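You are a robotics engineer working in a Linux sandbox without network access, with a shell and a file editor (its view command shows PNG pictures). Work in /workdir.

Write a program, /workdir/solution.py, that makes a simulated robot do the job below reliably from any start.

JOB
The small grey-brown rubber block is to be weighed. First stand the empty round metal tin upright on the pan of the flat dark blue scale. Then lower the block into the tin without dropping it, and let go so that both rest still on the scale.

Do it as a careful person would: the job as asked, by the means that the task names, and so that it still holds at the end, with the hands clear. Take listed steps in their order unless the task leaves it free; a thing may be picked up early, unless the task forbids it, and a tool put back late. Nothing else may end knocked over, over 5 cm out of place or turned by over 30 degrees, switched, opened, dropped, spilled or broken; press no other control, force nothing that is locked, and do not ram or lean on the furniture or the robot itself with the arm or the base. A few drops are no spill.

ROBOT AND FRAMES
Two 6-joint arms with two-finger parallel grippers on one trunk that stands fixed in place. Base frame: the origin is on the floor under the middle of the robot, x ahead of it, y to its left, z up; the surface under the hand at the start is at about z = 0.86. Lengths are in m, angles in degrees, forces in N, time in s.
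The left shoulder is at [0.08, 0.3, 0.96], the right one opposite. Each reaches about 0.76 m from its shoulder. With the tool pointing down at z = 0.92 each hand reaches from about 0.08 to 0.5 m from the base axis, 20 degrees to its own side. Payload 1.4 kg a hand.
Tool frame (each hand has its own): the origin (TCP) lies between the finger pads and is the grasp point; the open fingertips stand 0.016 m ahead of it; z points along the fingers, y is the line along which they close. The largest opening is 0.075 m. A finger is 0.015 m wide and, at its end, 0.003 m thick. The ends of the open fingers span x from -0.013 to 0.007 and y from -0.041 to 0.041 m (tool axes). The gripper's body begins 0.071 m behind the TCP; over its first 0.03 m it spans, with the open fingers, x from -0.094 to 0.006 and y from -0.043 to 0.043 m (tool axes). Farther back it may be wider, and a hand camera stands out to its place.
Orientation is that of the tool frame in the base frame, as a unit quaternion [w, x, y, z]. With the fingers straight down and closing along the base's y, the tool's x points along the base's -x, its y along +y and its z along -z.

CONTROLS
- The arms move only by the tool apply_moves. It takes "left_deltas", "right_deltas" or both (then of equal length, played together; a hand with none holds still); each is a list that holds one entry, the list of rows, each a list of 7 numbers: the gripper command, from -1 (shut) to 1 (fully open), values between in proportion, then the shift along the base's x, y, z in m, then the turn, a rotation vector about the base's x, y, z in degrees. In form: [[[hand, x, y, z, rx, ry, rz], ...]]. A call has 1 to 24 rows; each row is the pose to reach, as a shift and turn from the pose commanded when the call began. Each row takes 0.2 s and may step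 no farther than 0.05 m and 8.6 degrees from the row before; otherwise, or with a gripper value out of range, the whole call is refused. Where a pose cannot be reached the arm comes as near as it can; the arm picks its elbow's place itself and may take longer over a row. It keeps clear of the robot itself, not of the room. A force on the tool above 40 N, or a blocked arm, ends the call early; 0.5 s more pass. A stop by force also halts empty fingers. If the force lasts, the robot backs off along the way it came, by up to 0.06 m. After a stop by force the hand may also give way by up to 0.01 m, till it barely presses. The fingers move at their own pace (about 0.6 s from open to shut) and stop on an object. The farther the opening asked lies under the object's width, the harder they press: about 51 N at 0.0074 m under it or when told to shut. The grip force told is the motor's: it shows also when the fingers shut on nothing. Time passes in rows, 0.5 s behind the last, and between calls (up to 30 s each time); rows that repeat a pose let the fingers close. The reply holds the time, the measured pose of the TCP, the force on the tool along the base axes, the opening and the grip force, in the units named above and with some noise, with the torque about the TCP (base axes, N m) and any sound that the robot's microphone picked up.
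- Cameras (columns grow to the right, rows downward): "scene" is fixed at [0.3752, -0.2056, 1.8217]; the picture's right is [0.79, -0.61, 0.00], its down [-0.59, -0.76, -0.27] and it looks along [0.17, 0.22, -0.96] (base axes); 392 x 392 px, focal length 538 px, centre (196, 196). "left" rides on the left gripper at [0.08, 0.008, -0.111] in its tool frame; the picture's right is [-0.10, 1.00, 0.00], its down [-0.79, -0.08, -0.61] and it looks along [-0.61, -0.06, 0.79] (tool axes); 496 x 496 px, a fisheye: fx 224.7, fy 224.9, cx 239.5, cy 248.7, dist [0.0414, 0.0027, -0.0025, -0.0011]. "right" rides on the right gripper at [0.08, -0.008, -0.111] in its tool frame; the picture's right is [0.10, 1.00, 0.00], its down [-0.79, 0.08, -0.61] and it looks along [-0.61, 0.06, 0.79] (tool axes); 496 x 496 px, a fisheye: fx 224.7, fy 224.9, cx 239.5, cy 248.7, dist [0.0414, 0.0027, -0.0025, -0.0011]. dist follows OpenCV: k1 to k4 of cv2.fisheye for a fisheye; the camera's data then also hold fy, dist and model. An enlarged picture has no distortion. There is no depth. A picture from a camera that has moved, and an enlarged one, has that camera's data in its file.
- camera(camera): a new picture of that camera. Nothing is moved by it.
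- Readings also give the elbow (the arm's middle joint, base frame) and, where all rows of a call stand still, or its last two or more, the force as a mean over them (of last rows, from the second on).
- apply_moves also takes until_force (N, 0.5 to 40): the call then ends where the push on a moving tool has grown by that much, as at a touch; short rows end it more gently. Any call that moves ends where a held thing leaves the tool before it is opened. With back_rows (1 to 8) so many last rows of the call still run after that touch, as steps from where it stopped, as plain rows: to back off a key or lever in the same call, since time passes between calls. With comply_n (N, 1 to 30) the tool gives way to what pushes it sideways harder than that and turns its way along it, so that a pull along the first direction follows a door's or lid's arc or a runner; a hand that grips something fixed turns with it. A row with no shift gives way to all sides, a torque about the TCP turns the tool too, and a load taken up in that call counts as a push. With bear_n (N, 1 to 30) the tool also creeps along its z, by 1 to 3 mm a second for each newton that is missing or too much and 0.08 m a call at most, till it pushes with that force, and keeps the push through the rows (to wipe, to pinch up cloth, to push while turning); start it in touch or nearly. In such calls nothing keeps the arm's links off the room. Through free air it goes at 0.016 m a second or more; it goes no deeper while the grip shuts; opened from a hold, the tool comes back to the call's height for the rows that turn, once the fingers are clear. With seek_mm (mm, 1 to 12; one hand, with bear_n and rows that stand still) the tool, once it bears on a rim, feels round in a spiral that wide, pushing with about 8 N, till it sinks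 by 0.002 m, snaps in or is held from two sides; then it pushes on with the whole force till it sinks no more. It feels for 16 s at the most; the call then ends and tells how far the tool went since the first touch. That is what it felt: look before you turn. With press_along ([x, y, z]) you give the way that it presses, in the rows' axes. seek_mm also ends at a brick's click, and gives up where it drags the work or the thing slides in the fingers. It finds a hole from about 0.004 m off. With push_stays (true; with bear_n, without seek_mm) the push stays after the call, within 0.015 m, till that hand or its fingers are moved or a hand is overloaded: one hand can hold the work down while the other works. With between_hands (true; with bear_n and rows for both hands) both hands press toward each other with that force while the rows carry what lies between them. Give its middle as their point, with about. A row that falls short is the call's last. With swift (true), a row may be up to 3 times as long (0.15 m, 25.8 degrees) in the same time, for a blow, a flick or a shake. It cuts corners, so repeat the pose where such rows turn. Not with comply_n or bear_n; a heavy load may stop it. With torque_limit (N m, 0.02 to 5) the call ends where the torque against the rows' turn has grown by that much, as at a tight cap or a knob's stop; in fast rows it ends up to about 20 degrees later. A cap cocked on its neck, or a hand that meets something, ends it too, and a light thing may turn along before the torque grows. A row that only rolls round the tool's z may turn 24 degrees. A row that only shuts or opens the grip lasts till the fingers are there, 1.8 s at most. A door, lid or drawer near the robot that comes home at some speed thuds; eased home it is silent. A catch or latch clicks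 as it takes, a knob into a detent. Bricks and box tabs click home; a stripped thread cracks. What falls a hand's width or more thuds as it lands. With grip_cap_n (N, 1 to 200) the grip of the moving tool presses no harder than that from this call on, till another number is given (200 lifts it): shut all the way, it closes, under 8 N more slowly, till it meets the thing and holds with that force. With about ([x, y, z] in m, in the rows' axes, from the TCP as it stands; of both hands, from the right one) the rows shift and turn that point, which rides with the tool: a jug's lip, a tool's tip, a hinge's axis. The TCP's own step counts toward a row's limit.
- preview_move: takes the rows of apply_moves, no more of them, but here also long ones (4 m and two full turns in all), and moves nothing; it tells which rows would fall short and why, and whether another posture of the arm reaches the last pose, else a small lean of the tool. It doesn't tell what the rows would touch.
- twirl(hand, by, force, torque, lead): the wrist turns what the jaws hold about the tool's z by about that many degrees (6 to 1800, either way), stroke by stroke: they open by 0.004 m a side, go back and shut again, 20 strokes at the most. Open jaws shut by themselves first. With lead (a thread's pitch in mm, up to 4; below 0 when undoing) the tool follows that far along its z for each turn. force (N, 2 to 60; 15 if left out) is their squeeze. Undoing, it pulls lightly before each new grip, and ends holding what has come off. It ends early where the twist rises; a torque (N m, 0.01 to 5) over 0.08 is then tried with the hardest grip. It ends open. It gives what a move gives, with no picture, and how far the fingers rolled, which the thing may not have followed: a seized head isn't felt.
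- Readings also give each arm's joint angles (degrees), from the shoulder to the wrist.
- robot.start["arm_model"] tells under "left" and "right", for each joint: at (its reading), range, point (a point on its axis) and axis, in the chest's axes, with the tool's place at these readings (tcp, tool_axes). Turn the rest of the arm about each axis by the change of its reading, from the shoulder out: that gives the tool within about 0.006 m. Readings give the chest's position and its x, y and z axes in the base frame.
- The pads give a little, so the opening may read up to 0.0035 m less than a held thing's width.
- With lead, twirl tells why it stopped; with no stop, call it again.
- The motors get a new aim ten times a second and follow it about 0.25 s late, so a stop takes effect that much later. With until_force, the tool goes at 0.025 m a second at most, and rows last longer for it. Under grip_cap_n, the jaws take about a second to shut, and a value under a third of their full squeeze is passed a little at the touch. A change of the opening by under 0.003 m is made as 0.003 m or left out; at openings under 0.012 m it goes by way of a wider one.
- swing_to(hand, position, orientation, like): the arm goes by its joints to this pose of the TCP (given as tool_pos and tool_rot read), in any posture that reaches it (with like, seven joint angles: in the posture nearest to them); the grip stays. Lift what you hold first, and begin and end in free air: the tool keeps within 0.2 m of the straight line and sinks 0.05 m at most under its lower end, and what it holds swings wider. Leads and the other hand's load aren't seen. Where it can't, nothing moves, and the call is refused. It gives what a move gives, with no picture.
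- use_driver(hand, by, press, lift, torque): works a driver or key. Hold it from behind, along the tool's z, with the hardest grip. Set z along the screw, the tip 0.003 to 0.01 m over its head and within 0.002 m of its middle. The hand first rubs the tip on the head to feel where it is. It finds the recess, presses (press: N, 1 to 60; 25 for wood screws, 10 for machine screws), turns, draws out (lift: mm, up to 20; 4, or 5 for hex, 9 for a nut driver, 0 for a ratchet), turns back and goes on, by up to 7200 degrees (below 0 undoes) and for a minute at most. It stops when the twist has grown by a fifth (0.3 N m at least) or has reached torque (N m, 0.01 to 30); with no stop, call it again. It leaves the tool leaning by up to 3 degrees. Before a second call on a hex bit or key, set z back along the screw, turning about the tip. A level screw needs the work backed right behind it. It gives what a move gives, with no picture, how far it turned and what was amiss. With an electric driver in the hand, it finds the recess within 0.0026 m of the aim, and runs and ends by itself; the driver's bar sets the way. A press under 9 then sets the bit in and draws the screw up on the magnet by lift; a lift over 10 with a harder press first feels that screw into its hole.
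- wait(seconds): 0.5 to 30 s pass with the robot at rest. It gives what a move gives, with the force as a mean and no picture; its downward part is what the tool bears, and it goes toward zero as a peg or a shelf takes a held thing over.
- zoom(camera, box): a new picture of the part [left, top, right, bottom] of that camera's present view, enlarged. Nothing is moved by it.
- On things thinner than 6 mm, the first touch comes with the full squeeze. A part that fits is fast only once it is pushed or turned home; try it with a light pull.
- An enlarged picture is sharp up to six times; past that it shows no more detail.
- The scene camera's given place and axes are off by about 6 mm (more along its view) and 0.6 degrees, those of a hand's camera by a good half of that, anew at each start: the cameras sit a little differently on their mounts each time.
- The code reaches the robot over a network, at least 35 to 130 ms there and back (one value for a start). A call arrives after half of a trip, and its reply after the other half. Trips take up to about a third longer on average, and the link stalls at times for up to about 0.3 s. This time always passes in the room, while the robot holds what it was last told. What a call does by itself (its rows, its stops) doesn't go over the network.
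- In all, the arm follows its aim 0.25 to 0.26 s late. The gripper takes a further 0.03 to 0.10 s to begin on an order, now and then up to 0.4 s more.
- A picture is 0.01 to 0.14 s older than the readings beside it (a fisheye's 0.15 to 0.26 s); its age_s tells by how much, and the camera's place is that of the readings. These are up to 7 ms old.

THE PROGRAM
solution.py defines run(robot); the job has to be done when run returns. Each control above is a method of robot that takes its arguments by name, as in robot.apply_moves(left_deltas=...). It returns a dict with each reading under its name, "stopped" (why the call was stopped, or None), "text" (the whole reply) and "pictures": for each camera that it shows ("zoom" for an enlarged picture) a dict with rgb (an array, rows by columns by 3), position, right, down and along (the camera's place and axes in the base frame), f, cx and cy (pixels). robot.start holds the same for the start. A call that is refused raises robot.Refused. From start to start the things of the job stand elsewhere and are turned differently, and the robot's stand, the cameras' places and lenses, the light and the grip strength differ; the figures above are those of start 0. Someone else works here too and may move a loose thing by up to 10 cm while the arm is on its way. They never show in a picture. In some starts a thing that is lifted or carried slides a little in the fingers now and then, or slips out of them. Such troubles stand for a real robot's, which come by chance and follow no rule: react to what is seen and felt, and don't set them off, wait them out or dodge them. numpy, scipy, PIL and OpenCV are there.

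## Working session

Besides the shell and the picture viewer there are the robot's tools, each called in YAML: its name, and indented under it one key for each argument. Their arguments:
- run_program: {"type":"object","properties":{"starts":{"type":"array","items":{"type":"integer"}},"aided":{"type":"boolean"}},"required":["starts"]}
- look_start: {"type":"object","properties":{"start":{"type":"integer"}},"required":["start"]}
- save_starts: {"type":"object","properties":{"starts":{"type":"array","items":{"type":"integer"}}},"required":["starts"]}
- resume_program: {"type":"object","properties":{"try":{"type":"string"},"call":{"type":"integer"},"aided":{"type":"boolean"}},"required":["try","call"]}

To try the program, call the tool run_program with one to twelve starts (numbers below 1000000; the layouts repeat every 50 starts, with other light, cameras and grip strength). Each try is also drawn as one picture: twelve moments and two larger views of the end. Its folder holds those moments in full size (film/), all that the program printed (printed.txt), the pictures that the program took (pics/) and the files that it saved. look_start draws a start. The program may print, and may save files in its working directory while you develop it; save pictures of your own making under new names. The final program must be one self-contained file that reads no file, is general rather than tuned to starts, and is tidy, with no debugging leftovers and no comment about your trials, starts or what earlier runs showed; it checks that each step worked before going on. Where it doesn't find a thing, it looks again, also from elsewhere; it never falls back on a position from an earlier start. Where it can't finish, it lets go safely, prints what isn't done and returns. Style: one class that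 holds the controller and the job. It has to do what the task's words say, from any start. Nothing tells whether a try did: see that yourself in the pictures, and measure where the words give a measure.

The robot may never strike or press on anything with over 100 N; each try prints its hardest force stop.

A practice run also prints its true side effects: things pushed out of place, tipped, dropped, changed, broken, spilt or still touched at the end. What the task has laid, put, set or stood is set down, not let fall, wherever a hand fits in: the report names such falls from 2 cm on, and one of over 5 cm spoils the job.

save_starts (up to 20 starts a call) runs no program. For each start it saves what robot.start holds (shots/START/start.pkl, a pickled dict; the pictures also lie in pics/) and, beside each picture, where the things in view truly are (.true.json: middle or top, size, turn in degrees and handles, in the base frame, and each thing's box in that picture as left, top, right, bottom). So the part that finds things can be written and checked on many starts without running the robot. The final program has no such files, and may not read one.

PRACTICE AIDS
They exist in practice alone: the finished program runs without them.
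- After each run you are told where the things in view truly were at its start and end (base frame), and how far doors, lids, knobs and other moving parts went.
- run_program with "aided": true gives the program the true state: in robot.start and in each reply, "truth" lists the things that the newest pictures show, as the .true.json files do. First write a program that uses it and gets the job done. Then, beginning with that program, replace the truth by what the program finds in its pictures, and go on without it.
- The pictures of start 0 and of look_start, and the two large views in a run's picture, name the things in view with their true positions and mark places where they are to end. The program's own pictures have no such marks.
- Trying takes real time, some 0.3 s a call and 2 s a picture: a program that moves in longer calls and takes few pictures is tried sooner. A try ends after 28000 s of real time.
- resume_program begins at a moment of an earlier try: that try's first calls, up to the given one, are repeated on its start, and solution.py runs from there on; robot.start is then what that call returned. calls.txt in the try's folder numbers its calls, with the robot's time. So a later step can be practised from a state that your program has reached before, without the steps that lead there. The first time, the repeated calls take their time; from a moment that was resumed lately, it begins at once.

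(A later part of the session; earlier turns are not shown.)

View /workdir/m0.png

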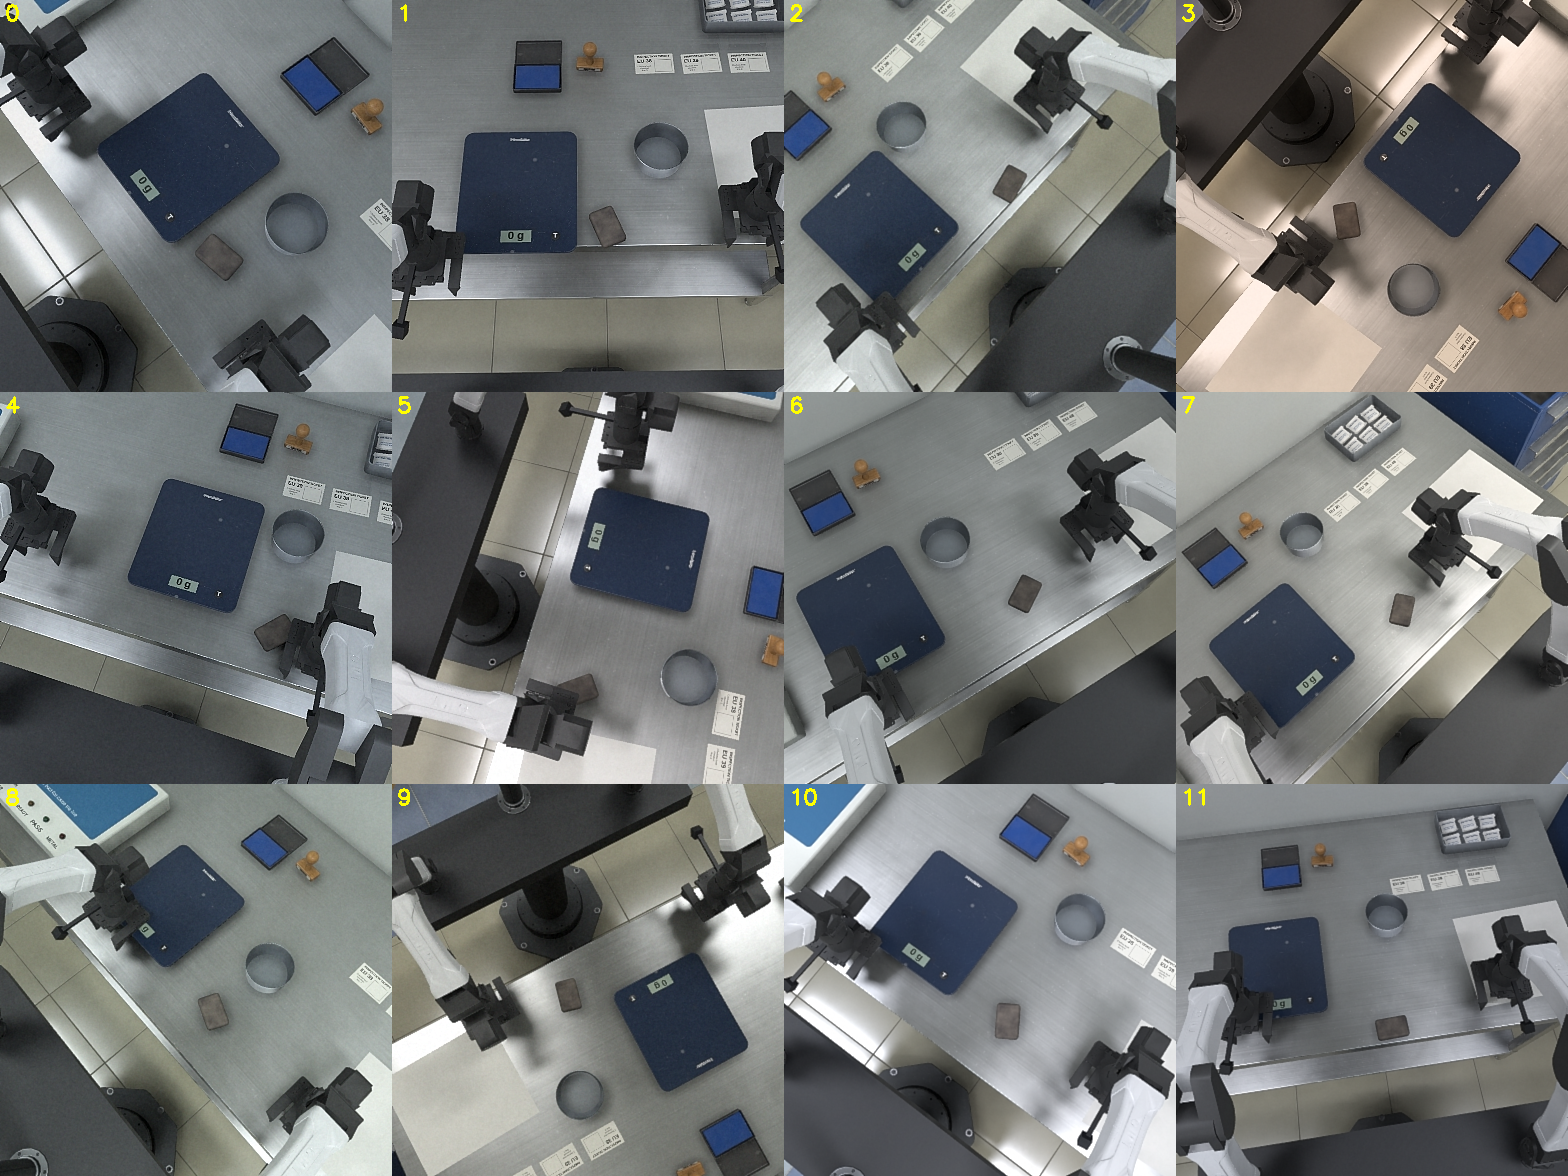

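View /workdir/m1.png

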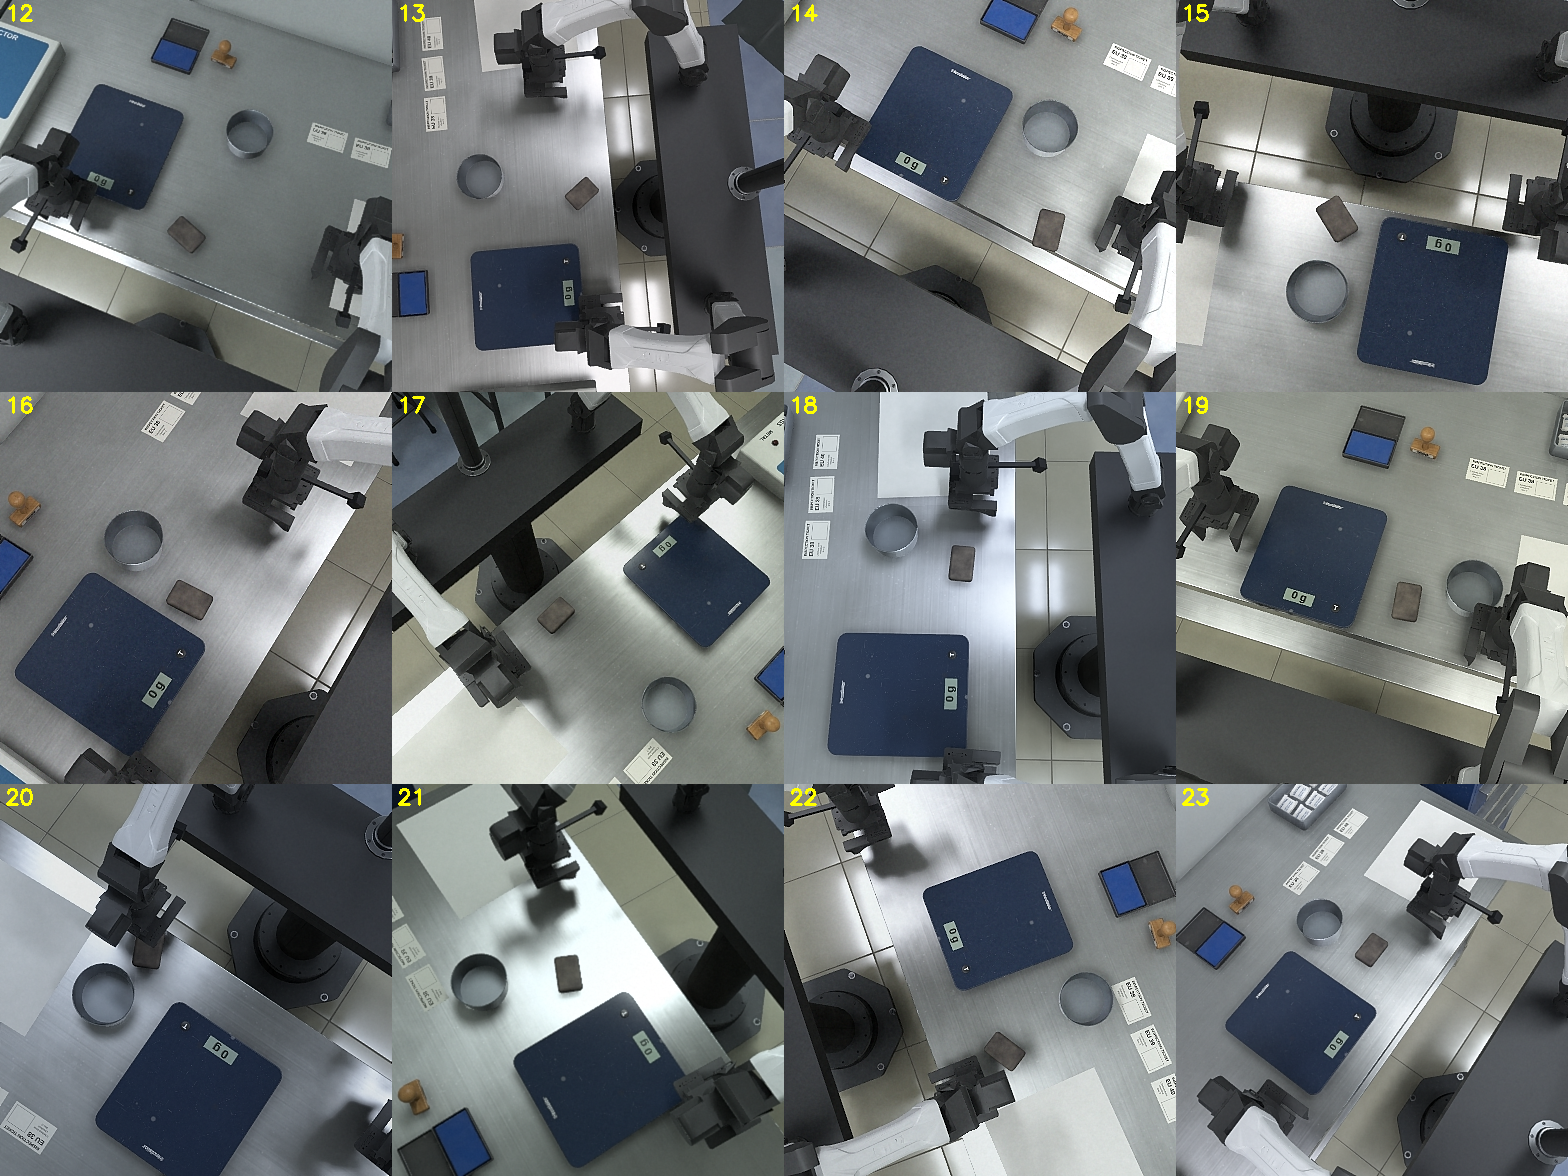

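View /workdir/m2.png

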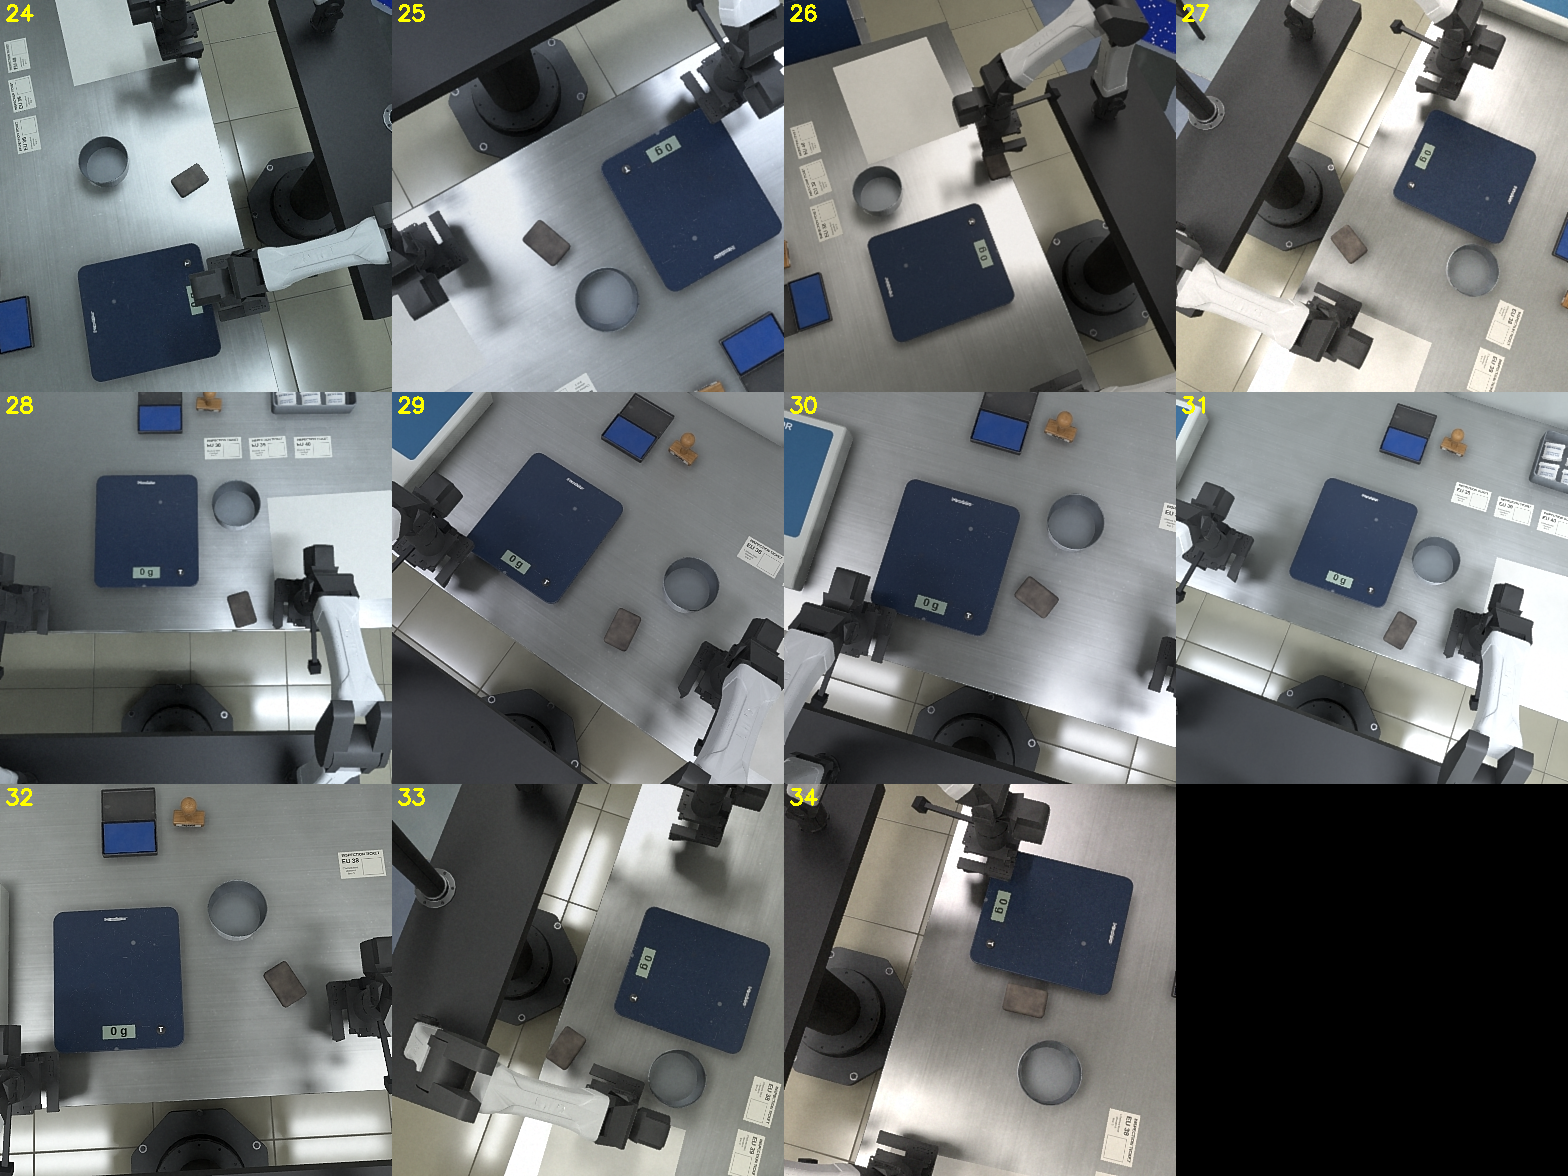

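```bash
mkdir -p /workdir/dev; cd /workdir; cat > dev/base.py <<'E'
import pickle, numpy as np, cv2
from scipy.spatial.transform import Rotation as Rot
def quatR(q): return Rot.from_quat([q[1],q[2],q[3],q[0]]).as_matrix()
def toolR(az,tilt,roll=0):
    R0=np.array([[-1,0,0],[0,1,0],[0,0,-1.]])
    return Rot.from_euler('z',az,degrees=True).as_matrix()@Rot.from_euler('y',-tilt,degrees=True).as_matrix()@R0@Rot.from_euler('z',roll,degrees=True).as_matrix()
class H:
    def __init__(s,robot):
        s.r=robot; s.last=robot.start; s.log=[]
        s.cmd={a:s.pose(a) for a in('left','right')}
        s.g={'left':1.,'right':1.}
    def pose(s,a): return np.array(s.last[a+'_tool_pos']),quatR(s.last[a+'_tool_rot'])
    def go(s,a,p,R=None,g=None,step=0.04,hold=1,**kw):
        p0,R0=s.cmd[a]; R=R0 if R is None else R; p=np.array(p,float)
        if g is not None: s.g[a]=g
        rv=Rot.from_matrix(R@R0.T).as_rotvec(degrees=True)
        n=max(1,int(np.ceil(max(np.linalg.norm(p-p0)/step,np.linalg.norm(rv)/8))))
        fr=[(i+1)/n for i in range(n)]+[1]*hold
        f0=0
        for k in range(0,len(fr),24):
            ch=fr[k:k+24]
            rows=[[s.g[a],*((f-f0)*(p-p0)).tolist(),*((f-f0)*rv).tolist()] for f in ch]
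            s.last=s.r.apply_moves(**{a+'_deltas':[rows]},**kw); f0=ch[-1]
            if s.last['stopped']: print('STOP',s.last['stopped']);break
        s.cmd[a]=(p,R)
        pm,Rm=s.pose(a)
        print(a,'cmd',p.round(4),'err mm',((pm-p)*1000).round(1),'rot',Rot.from_matrix(Rm@R.T).as_rotvec(degrees=True).round(1),'F',s.last[a+'_contact_force'],'q',s.last[a+'_joint angles'],'w',s.last[a+'_grip_width'],'t',s.last['time_s'])
        return s.last
    def snap(s,cam,box=None,tag=''):
        d=s.r.camera(camera=cam) if box is None else s.r.zoom(camera=cam,box=[int(v) for v in box])
        d=dict(d); d['tag']=tag; d['cam']=cam; s.log.append(d); return d
    def zoom_at(s,p,half,tag=''):
        c=s.r.start['pictures']['scene']; d=np.array(p)-c['position']; z=d@c['along']
        u=c['cx']+c['f']*(d@c['right'])/z; v=c['cy']+c['f']*(d@c['down'])/z; h=c['f']*half/z
        u=np.clip(u,h,392-h); v=np.clip(v,h,392-h)
        return s.snap('scene',[u-h,v-h,u+h,v+h],tag)
    def save(s): pickle.dump(s.log,open('log.pkl','wb'))
E
cat dev/base.py > solution.py; cat >> solution.py <<'E'
def run(robot):
    import os; print(os.getcwd(), os.path.exists('/workdir/dev/base.py'))
    h=H(robot)
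    r=h.go('left',[0.39,0.3,1.0]); print(r['text']); print(r.keys(), r['pictures'].keys())
    h.go('right',[0.39,-0.3,1.0])
    h.go('left',[0.25,0.4,1.05],toolR(25,0))
    h.go('right',[0.6,-0.05,1.1],toolR(25,90))
    d=h.zoom_at([0.52,-0.09,1.1],0.14,'top'); print(d['text']); print({k:(v if k!='rgb' else v.shape) for k,v in d['pictures']['zoom'].items()})
    h.go('right',[0.6,-0.05,1.1],toolR(25,90,90))
    h.zoom_at([0.52,-0.09,1.1],0.14,'side')
    h.go('right',[0.6,-0.05,1.1],toolR(25,90,-90))
    h.zoom_at([0.52,-0.09,1.1],0.14,'side2')
    h.go('right',[0.6,-0.05,1.1],toolR(25,90,0),g=-1,hold=4)
    h.zoom_at([0.52,-0.09,1.1],0.14,'shut')
    h.snap('right')
    h.go('right',[0.6,-0.13,1.0],toolR(17,45,0),g=1,hold=4)
    h.snap('right')
    d=h.snap('right',[120,100,360,340]); print({k:(v if k!='rgb' else v.shape) for k,v in d['pictures']['zoom'].items()})
    print(robot.preview_move(right_deltas=[[[1,0.3,0,0,0,0,0]]])['text'])
    h.save()
E
```

```text
(no output)
```

run_program:
  starts: [0]
  aided: true

```text
start 0: the program ran to its end; ended at 23 s after 16 calls; force stops 0; side effects: none; picture: runs/003_start0/film.png
truly, at the start (base frame, m): tack tin middle [0.647, -0.147, 0.885], turned -3.0 degrees; bench scale pan top [0.598, 0.081, 0.882], turned -90.0 degrees; crepe rubber block middle [0.506, -0.107, 0.871], turned 101.0 degrees; tissue sheet middle [0.54, -0.51, 0.86], its own corners [[0.678, -0.653, 0.86], [0.662, -0.353, 0.86], [0.402, -0.367, 0.86], [0.418, -0.667, 0.86]], 100% lying open; bench scale middle [0.58, 0.081, 0.871], turned -90.0 degrees; bench scale tare button middle [0.479, 0.003, 0.883], slid to -0.0 (shut 0.0, open 0.002); inspection ticket middle [0.79, -0.25, 0.86], turned -89.0 degrees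; inspection ticket middle [0.79, -0.47, 0.86], turned -89.0 degrees
truly, at the end (base frame, m): tack tin middle [0.647, -0.147, 0.885], turned -3.0 degrees; bench scale pan top [0.598, 0.081, 0.882], turned -90.0 degrees; crepe rubber block middle [0.506, -0.107, 0.871], turned 101.0 degrees; bench scale tare button middle [0.479, 0.003, 0.883], slid to -0.0 (shut 0.0, open 0.002); bench scale middle [0.58, 0.081, 0.871], turned -90.0 degrees; inspection ticket middle [0.79, -0.25, 0.86], turned -89.0 degrees; rubber stamp middle [0.9, -0.069, 0.899], turned -95.0 degrees; inspection ticket middle [0.79, -0.36, 0.86], turned -87.0 degrees; ink pad middle [0.9, 0.051, 0.868], turned -90.0 degrees; tissue sheet middle [0.54, -0.51, 0.86], its own corners [[0.678, -0.653, 0.86], [0.662, -0.353, 0.86], [0.402, -0.367, 0.86], [0.418, -0.667, 0.86]], 100% lying open; inspection ticket middle [0.79, -0.47, 0.86], turned -89.0 degrees
truly, parts that move: bench scale tare button slides from 0 (shut) to 2 (open) mm: -0 at the start, -0 to -0 on the way, -0 at the end
angles: [0.2, 26.7, 0.0, 93.2, 60.2, 90.3, -0.3]
right_elbow: [0.1989, -0.299, 1.196]
left joints allow a turn about the tool's z of: [120.0, -120.0]
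chest position: [-0.0001, -0.0, 0.9601]
chest axes: [[1.0, 0.0, 0.0], [0.0, 1.0, 0.0], [0.0, 0.0, 1.0]]
dict_keys(['stopped', 'text', 'time_s', 'left_tool_pos', 'left_tool_rot', 'left_contact_force', 'left_torque', 'left_grip_width', 'left_grip_force', 'left_joint angles', 'left_elbow', 'right_tool_pos', 'right_tool_rot', 'right_contact_force', 'right_torque', 'right_grip_width', 'right_grip_force', 'right_joint angles', 'right_elbow', "left joints allow a turn about the tool's z of", 'chest position', 'chest axes', 'truth', 'pictures']) dict_keys([])
right cmd [ 0.39 -0.3   1.  ] err mm [-2.1  0.  -5.4] rot [-0.   0.9 -0. ] F [-0.7, 1.2, -1.6] q [0.2, 23.7, 0.0, 72.7, 84.7, 90.4, -0.2] w 0.0751 t 2.8
left cmd [0.25 0.4  1.05] err mm [ 58.2 -37.1 -18.9] rot [-0.1 -0.2 -9.7] F [2.7, 0.1, 1.7] q [-14.4, 6.9, 0.0, 85.6, 87.3, 89.8, 0.8] w 0.0751 t 4.2
right cmd [ 0.6  -0.05  1.1 ] err mm [-2.5 -2.7  0.2] rot [-0.   0.6 -0.3] F [-4.6, -1.7, -0.5] q [24.7, 19.4, 0.0, 98.7, -27.5, 90.0, 0.2] w 0.0751 t 7.5
1.93 times; it has an f, cx and cy of its own
{'position': array([ 0.3752, -0.2056,  1.8217]), 'right': array([ 0.7915, -0.6112,  0.    ]), 'down': array([-0.5881, -0.7616, -0.2724]), 'along': array([ 0.1665,  0.2156, -0.9622]), 'f': 1039.9, 'cx': 135.2, 'cy': 164.1, 'age_s': 0.045, 'rgb': (392, 392, 3)}
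right cmd [ 0.6  -0.05  1.1 ] err mm [-1.5 -0.1  6.9] rot [-0.2 -0.7 -0.3] F [-0.6, 0.7, 1.2] q [19.1, 23.0, 0.0, 103.7, -37.3, 84.4, 89.5] w 0.0751 t 10.8
right cmd [ 0.6  -0.05  1.1 ] err mm [-0.9 -0.8  7.2] rot [ 0.5 -0.3  0.4] F [-0.2, -0.7, 2.4] q [30.5, 22.9, 0.0, 103.6, -37.1, 95.1, -89.7] w 0.0751 t 16.3
right cmd [ 0.6  -0.05  1.1 ] err mm [  0.6   1.  -10.9] rot [-0.7  0.7  0.1] F [-1.3, 0.5, -2.9] q [24.9, 20.9, 0.0, 98.8, -28.6, 89.9, -0.4] w 0.0 t 20.2
right cmd [ 0.6  -0.13  1.  ] err mm [-0.5 -0.4  3.6] rot [ 0.3 -0.7  0.2] F [-3.8, -1.1, -0.6] q [17.5, 35.6, 0.0, 61.7, 37.0, 90.1, 0.3] w 0.0751 t 23.0
{'position': array([ 0.4722, -0.177 ,  1.0234]), 'right': array([-0.3592,  0.9308, -0.0679]), 'down': array([0.0844, 0.1049, 0.9909]), 'along': array([ 0.9294,  0.3502, -0.1162]), 'f': 363.6, 'cx': 246.6, 'cy': 316.3, 'age_s': 0.2, 'rgb': (496, 496, 3)}
right hand would fall short: row 1 (row 1: the arm is stretched; short by 0.249 m and 0.0 degrees; no clear posture reaches the last pose from here)
```

```bash
cd /workdir; ls -R runs/003_start0 | head -60; cat runs/003_start0/printed.txt | head -40; cat runs/003_start0/calls.txt
```

```text
runs/003_start0:
calls.txt
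film
film.png
log.pkl
pics
printed.txt
solution.py

runs/003_start0/film:
00_0s.png
01_0s.png
02_7s.png
03_7s.png
04_7s.png
05_16s.png
06_16s.png
07_23s.png
08_23s.png
09_23s.png
10_23s.png
11_23s.png

runs/003_start0/pics:
000_left.json
000_left.png
000_right.json
000_right.png
000_scene.json
000_scene.png
006_zoom.json
006_zoom.png
008_zoom.json
008_zoom.png
011_zoom.json
011_zoom.png
013_zoom.json
013_zoom.png
014_right.json
014_right.png
017_right.json
017_right.png
018_zoom.json
018_zoom.png
/workdir/runs/003_start0 True
left cmd [0.39 0.3  1.  ] err mm [-2.8  1.5 -3.7] rot [0.1 0.9 0.1] F [-1.9, -0.3, -2.8] q [-0.4, 24.0, 0.0, 72.0, 85.5, 89.6, -0.3] w 0.0751 t 1.4
time_s: 1.4
left_tool_pos: [0.3872, 0.3015, 0.9963]
left_tool_rot: [-0.012, -0.001, 1.0, -0.003]
left_contact_force: [-1.9, -0.3, -2.8]
left_torque: [0.02, -0.01, -0.01]
left_grip_width: 0.0751
left_grip_force: 0.2
left_joint angles: [-0.4, 24.0, 0.0, 72.0, 85.5, 89.6, -0.3]
left_elbow: [0.1868, 0.301, 1.2012]
right_tool_pos: [0.3964, -0.2998, 0.8853]
right_tool_rot: [-0.002, -0.004, 1.0, -0.003]
right_contact_force: [0.6, 0.6, 0.4]
right_torque: [0.01, 0.03, -0.01]
right_grip_width: 0.0751
right_grip_force: 0.0
right_joint angles: [0.2, 26.7, 0.0, 93.2, 60.2, 90.3, -0.3]
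right_elbow: [0.1989, -0.299, 1.196]
left joints allow a turn about the tool's z of: [120.0, -120.0]
chest position: [-0.0001, -0.0, 0.9601]
chest axes: [[1.0, 0.0, 0.0], [0.0, 1.0, 0.0], [0.0, 0.0, 1.0]]
dict_keys(['stopped', 'text', 'time_s', 'left_tool_pos', 'left_tool_rot', 'left_contact_force', 'left_torque', 'left_grip_width', 'left_grip_force', 'left_joint angles', 'left_elbow', 'right_tool_pos', 'right_tool_rot', 'right_contact_force', 'right_torque', 'right_grip_width', 'right_grip_force', 'right_joint angles', 'right_elbow', "left joints allow a turn about the tool's z of", 'chest position', 'chest axes', 'truth', 'pictures']) dict_keys([])
right cmd [ 0.39 -0.3   1.  ] err mm [-2.1  0.  -5.4] rot [-0.   0.9 -0. ] F [-0.7, 1.2, -1.6] q [0.2, 23.7, 0.0, 72.7, 84.7, 90.4, -0.2] w 0.0751 t 2.8
left cmd [0.25 0.4  1.05] err mm [ 58.2 -37.1 -18.9] rot [-0.1 -0.2 -9.7] F [2.7, 0.1, 1.7] q [-14.4, 6.9, 0.0, 85.6, 87.3, 89.8, 0.8] w 0.0751 t 4.2
right cmd [ 0.6  -0.05  1.1 ] err mm [-2.5 -2.7  0.2] rot [-0.   0.6 -0.3] F [-4.6, -1.7, -0.5] q [24.7, 19.4, 0.0, 98.7, -27.5, 90.0, 0.2] w 0.0751 t 7.5
1.93 times; it has an f, cx and cy of its own
{'position': array([ 0.3752, -0.2056,  1.8217]), 'right': array([ 0.7915, -0.6112,  0.    ]), 'down': array([-0.5881, -0.7616, -0.2724]), 'along': array([ 0.1665,  0.2156, -0.9622]), 'f': 1039.9, 'cx': 135.2, 'cy': 164.1, 'age_s': 0.045, 'rgb': (392, 392, 3)}
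right cmd [ 0.6  -0.05  1.1 ] err mm [-1.5 -0.1  6.9] rot [-0.2 -0.7 -0.3] F [-0.6, 0.7, 1.2] q [19.1, 23.0, 0.0, 103.7, -37.3, 84.4, 89.5] w 0.0751 t 10.8
right cmd [ 0.6  -0.05  1.1 ] err mm [-0.9 -0.8  7.2] rot [ 0.5 -0.3  0.4] F [-0.2, -0.7, 2.4] q [30.5, 22.9, 0.0, 103.6, -37.1, 95.1, -89.7] w 0.0751 t 16.3
right cmd [ 0.6  -0.05  1.1 ] err mm [  0.6   1.  -10.9] rot [-0.7  0.7  0.1] F [-1.3, 0.5, -2.9] q [24.9, 20.9, 0.0, 98.8, -28.6, 89.9, -0.4] w 0.0 t 20.2
right cmd [ 0.6  -0.13  1.  ] err mm [-0.5 -0.4  3.6] rot [ 0.3 -0.7  0.2] F [-3.8, -1.1, -0.6] q [17.5, 35.6, 0.0, 61.7, 37.0, 90.1, 0.3] w 0.0751 t 23.0
{'position': array([ 0.4722, -0.177 ,  1.0234]), 'right': array([-0.3592,  0.9308, -0.0679]), 'down': array([0.0844, 0.1049, 0.9909]), 'along': array([ 0.9294,  0.3502, -0.1162]), 'f': 363.6, 'cx': 246.6, 'cy': 316.3, 'age_s': 0.2, 'rgb': (496, 496, 3)}
right hand would fall short: row 1 (row 1: the arm is stretched; short by 0.249 m and 0.0 degrees; no clear posture reaches the last pose from here)
1 1.4 s apply_moves
2 2.8 s apply_moves
3 4.2 s apply_moves
4 7.5 s apply_moves
5 7.6 s zoom
6 10.8 s apply_moves
7 10.9 s zoom
8 16.3 s apply_moves
9 16.4 s zoom
10 20.2 s apply_moves
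11 20.3 s zoom
12 20.4 s camera
13 23.0 s apply_moves
14 23.1 s camera
15 23.2 s zoom
16 23.3 s preview_move
```

View /workdir/runs/003_start0/film.png

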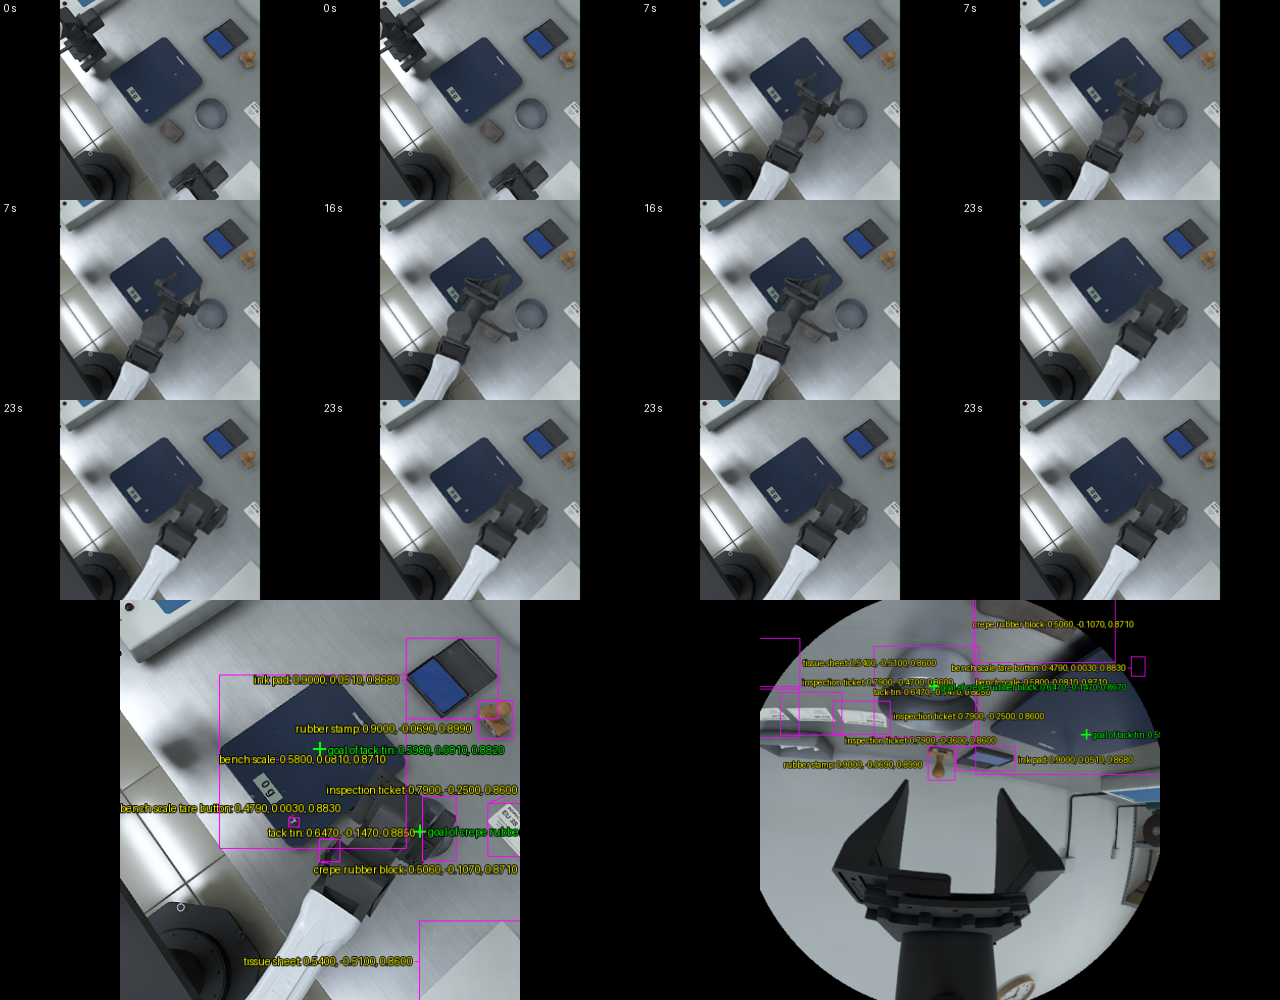

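```bash
cd /workdir; cat > dev/g1.py <<'E'
import sys; sys.path.insert(0,'dev')
from base import *
L=pickle.load(open('runs/003_start0/log.pkl','rb'))
print(L[0].keys()); print(L[0]['text'])
ims=[]
def proj(c,P):
    d=np.atleast_2d(P)-c['position']; z=d@c['along']
    return np.c_[c['cx']+c['f']*(d@c['right'])/z,c['cy']+c['f']*(d@c['down'])/z]
poses=[([0.5975,-0.0527,1.1],toolR(25,90)),([0.5985,-0.05,1.107],toolR(25,90,90)),([0.599,-0.051,1.107],toolR(25,90,-90)),([0.6006,-0.049,1.089],toolR(25,90))]
for d,(p,R),ax in zip(L[:4],poses,[1,0,0,1]):
    c=d['pictures']['zoom']; K=2
    im=cv2.resize((255*(c['rgb'][:,:,::-1]/255)**0.6).astype(np.uint8),None,fx=K,fy=K,interpolation=cv2.INTER_CUBIC)
    for a in np.arange(-0.1,0.101,0.02):
        for z in np.arange(-0.2,0.021,0.02):
            v=np.zeros(3); v[ax]=a; v[2]=z
            u=proj(c,np.array(p)+R@v)[0]*K
            cv2.circle(im,tuple(int(x) for x in u),2,(0,0,255) if abs(a)<1e-6 or abs(z)<1e-6 else (0,255,255),-1)
    ims.append(im)
cv2.imwrite('v.png',np.vstack([np.hstack(ims[:2]),np.hstack(ims[2:])]))
cv2.imwrite('v2.png',np.hstack([list(d['pictures'].values())[0]['rgb'][:,:,::-1] for d in L[4:]]))
E
python3 dev/g1.py
```

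```text
dict_keys(['stopped', 'text', '1.93 times; it has an f, cx and cy of its own', 'truth', 'pictures', 'tag', 'cam'])
1.93 times; it has an f, cx and cy of its own
```

View /workdir/v.png

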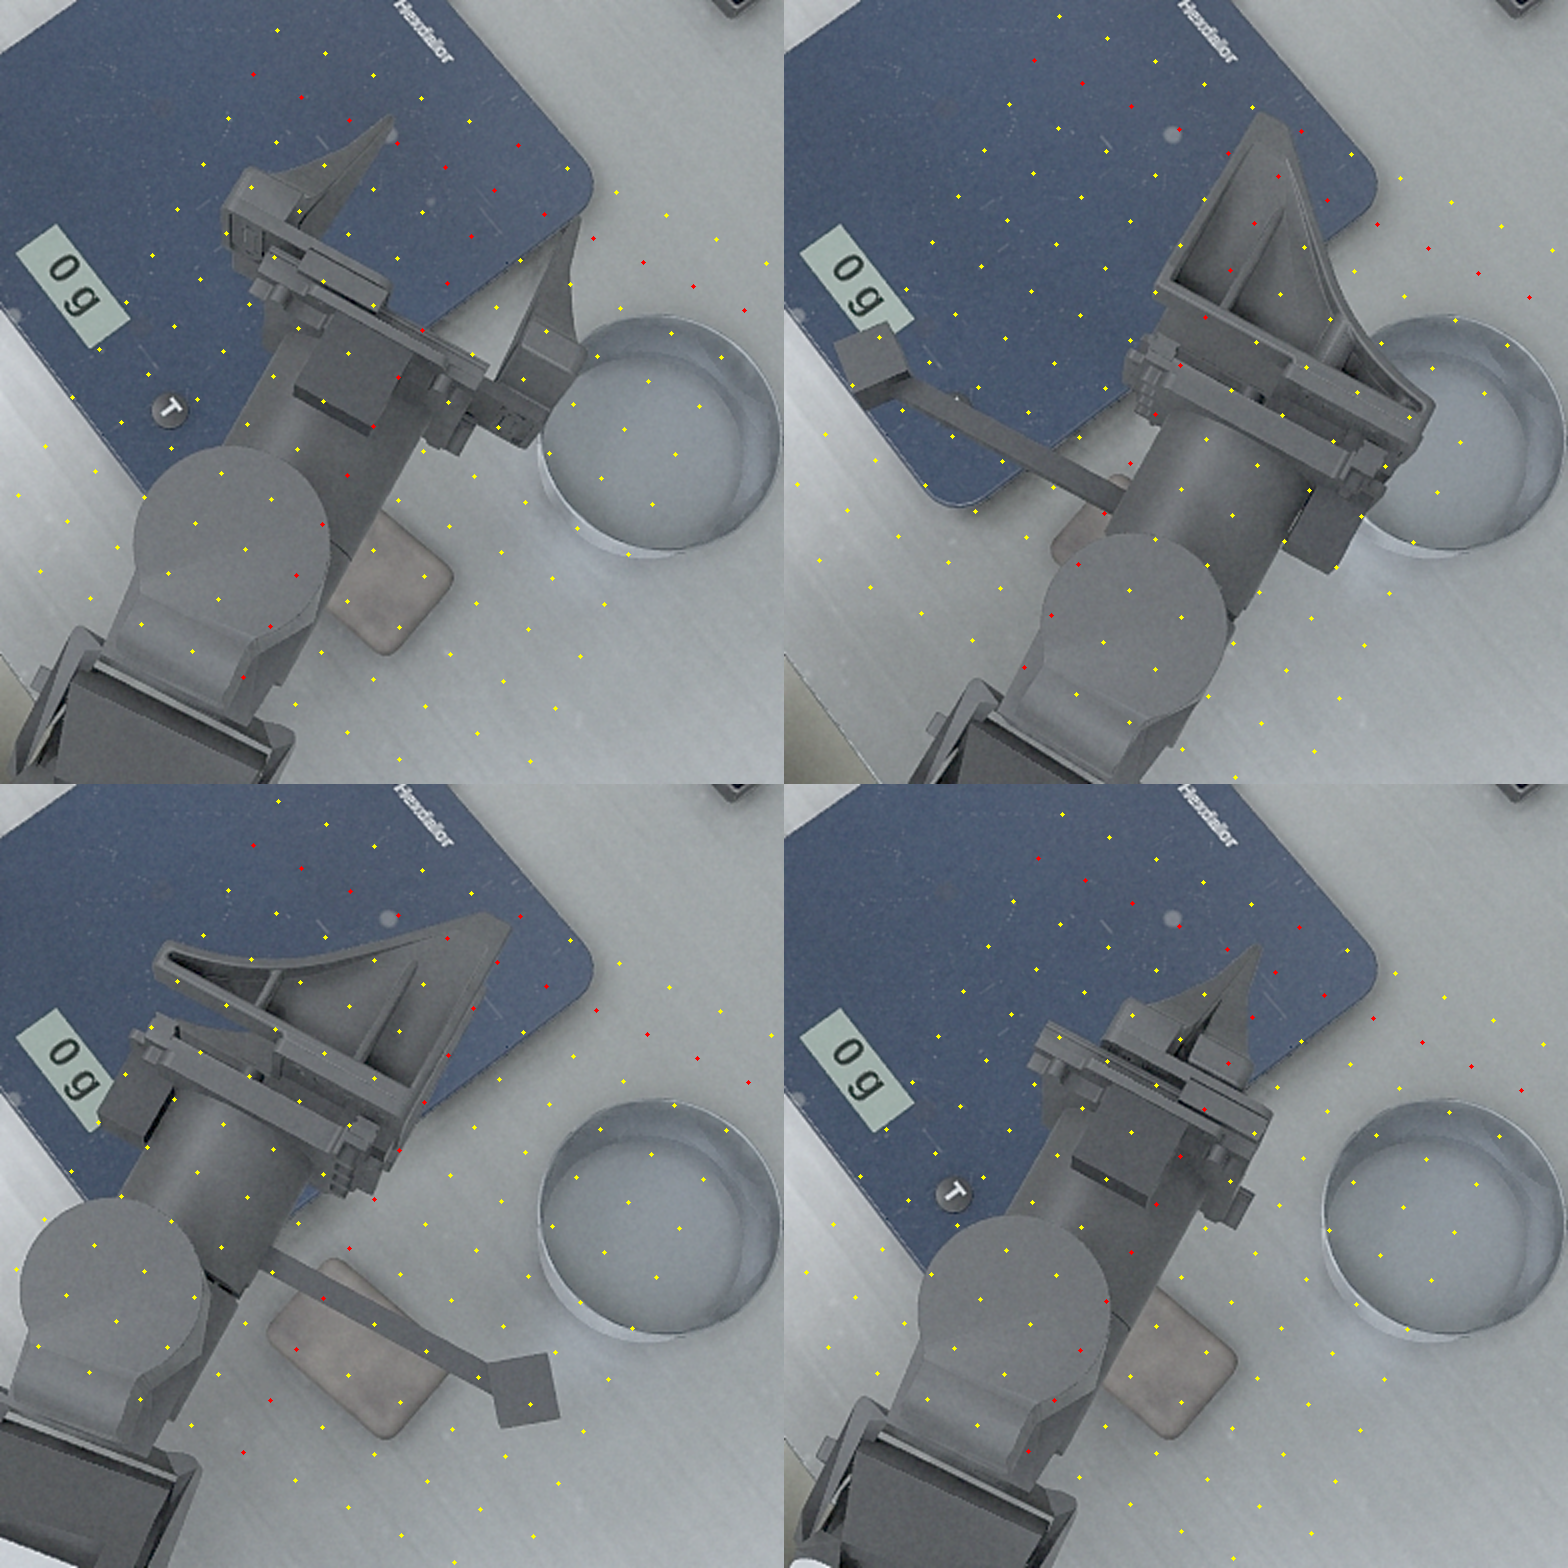

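View /workdir/v2.png

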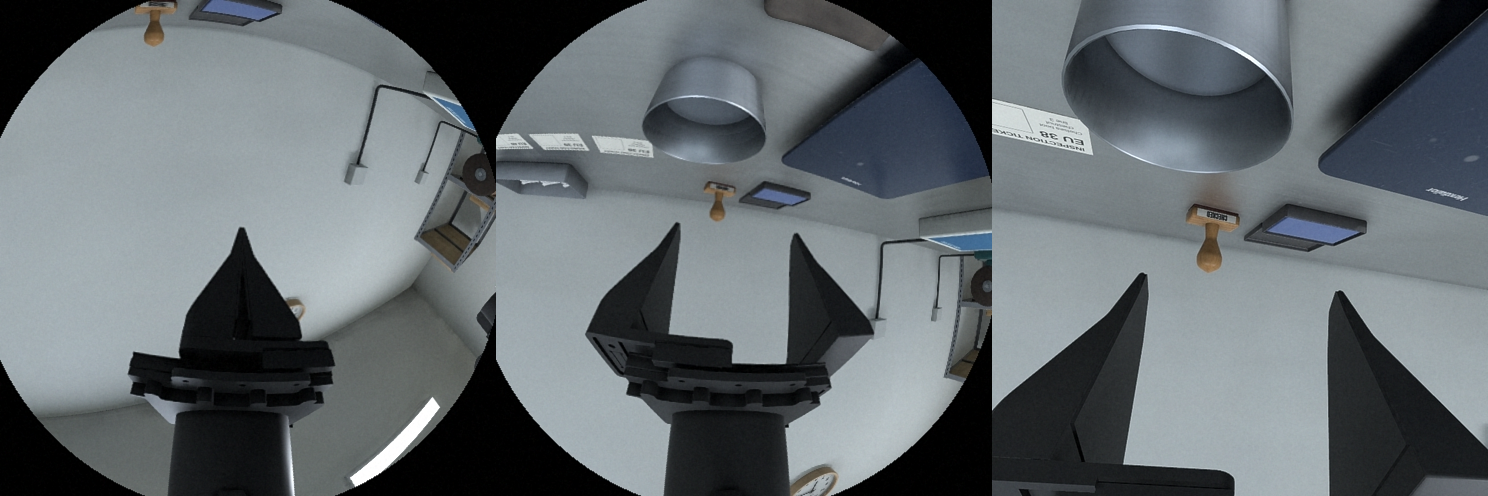

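```bash
cd /workdir; python3 - <<'E'
import re
s=open('dev/base.py').read()
s=s.replace("d=dict(d); d['tag']=tag;","d=dict(d); d['read']={k:v for k,v in s.last.items() if k not in('pictures','text','truth')}; d['tag']=tag;")
open('dev/base.py','w').write(s)
E
cat dev/base.py > solution.py; cat >> solution.py <<'E'
def run(robot):
    h=H(robot)
    T={t['name']:t for t in robot.start['truth']}
    h.go('left',np.array(h.cmd['left'][0])+[0,0,0.1]); h.go('right',np.array(h.cmd['right'][0])+[0,0,0.1])
    h.go('left',[0.3,0.42,1.0],toolR(25,10)); h.go('right',[0.3,-0.42,1.0],toolR(-25,10))
    h.snap('scene')
    for n,half in(('tack tin',0.08),('crepe rubber block',0.06),('bench scale',0.2)): h.zoom_at(T[n]['centre'],half,n)
    c=np.array(T['bench scale']['centre'])
    for a,by in(('left',0.3),('right',-0.3)):
        b=np.array([0.06,by]); d=c[:2]-b; az=np.degrees(np.arctan2(d[1],d[0])); u=d/np.linalg.norm(d)
        for r,z,t,da in((0.40,1.0,10,0),(0.46,1.0,15,0),(0.46,0.95,15,0),(0.46,1.0,15,0),(0.5,1.0,30,0),(0.55,0.98,40,0),(0.55,0.95,40,0),(0.6,0.96,45,0),(0.5,1.0,30,0),(0.48,0.97,25,35),(0.48,0.97,25,-35),(0.46,1.0,15,0)):
            h.go(a,[*(b+u*r),z],toolR(az+da,t),hold=2); h.snap(a,tag='cal')
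        h.go(a,[0.3,by*1.4,1.0],toolR(25*np.sign(by),10))
    h.save()
E
```

```text
(no output)
```

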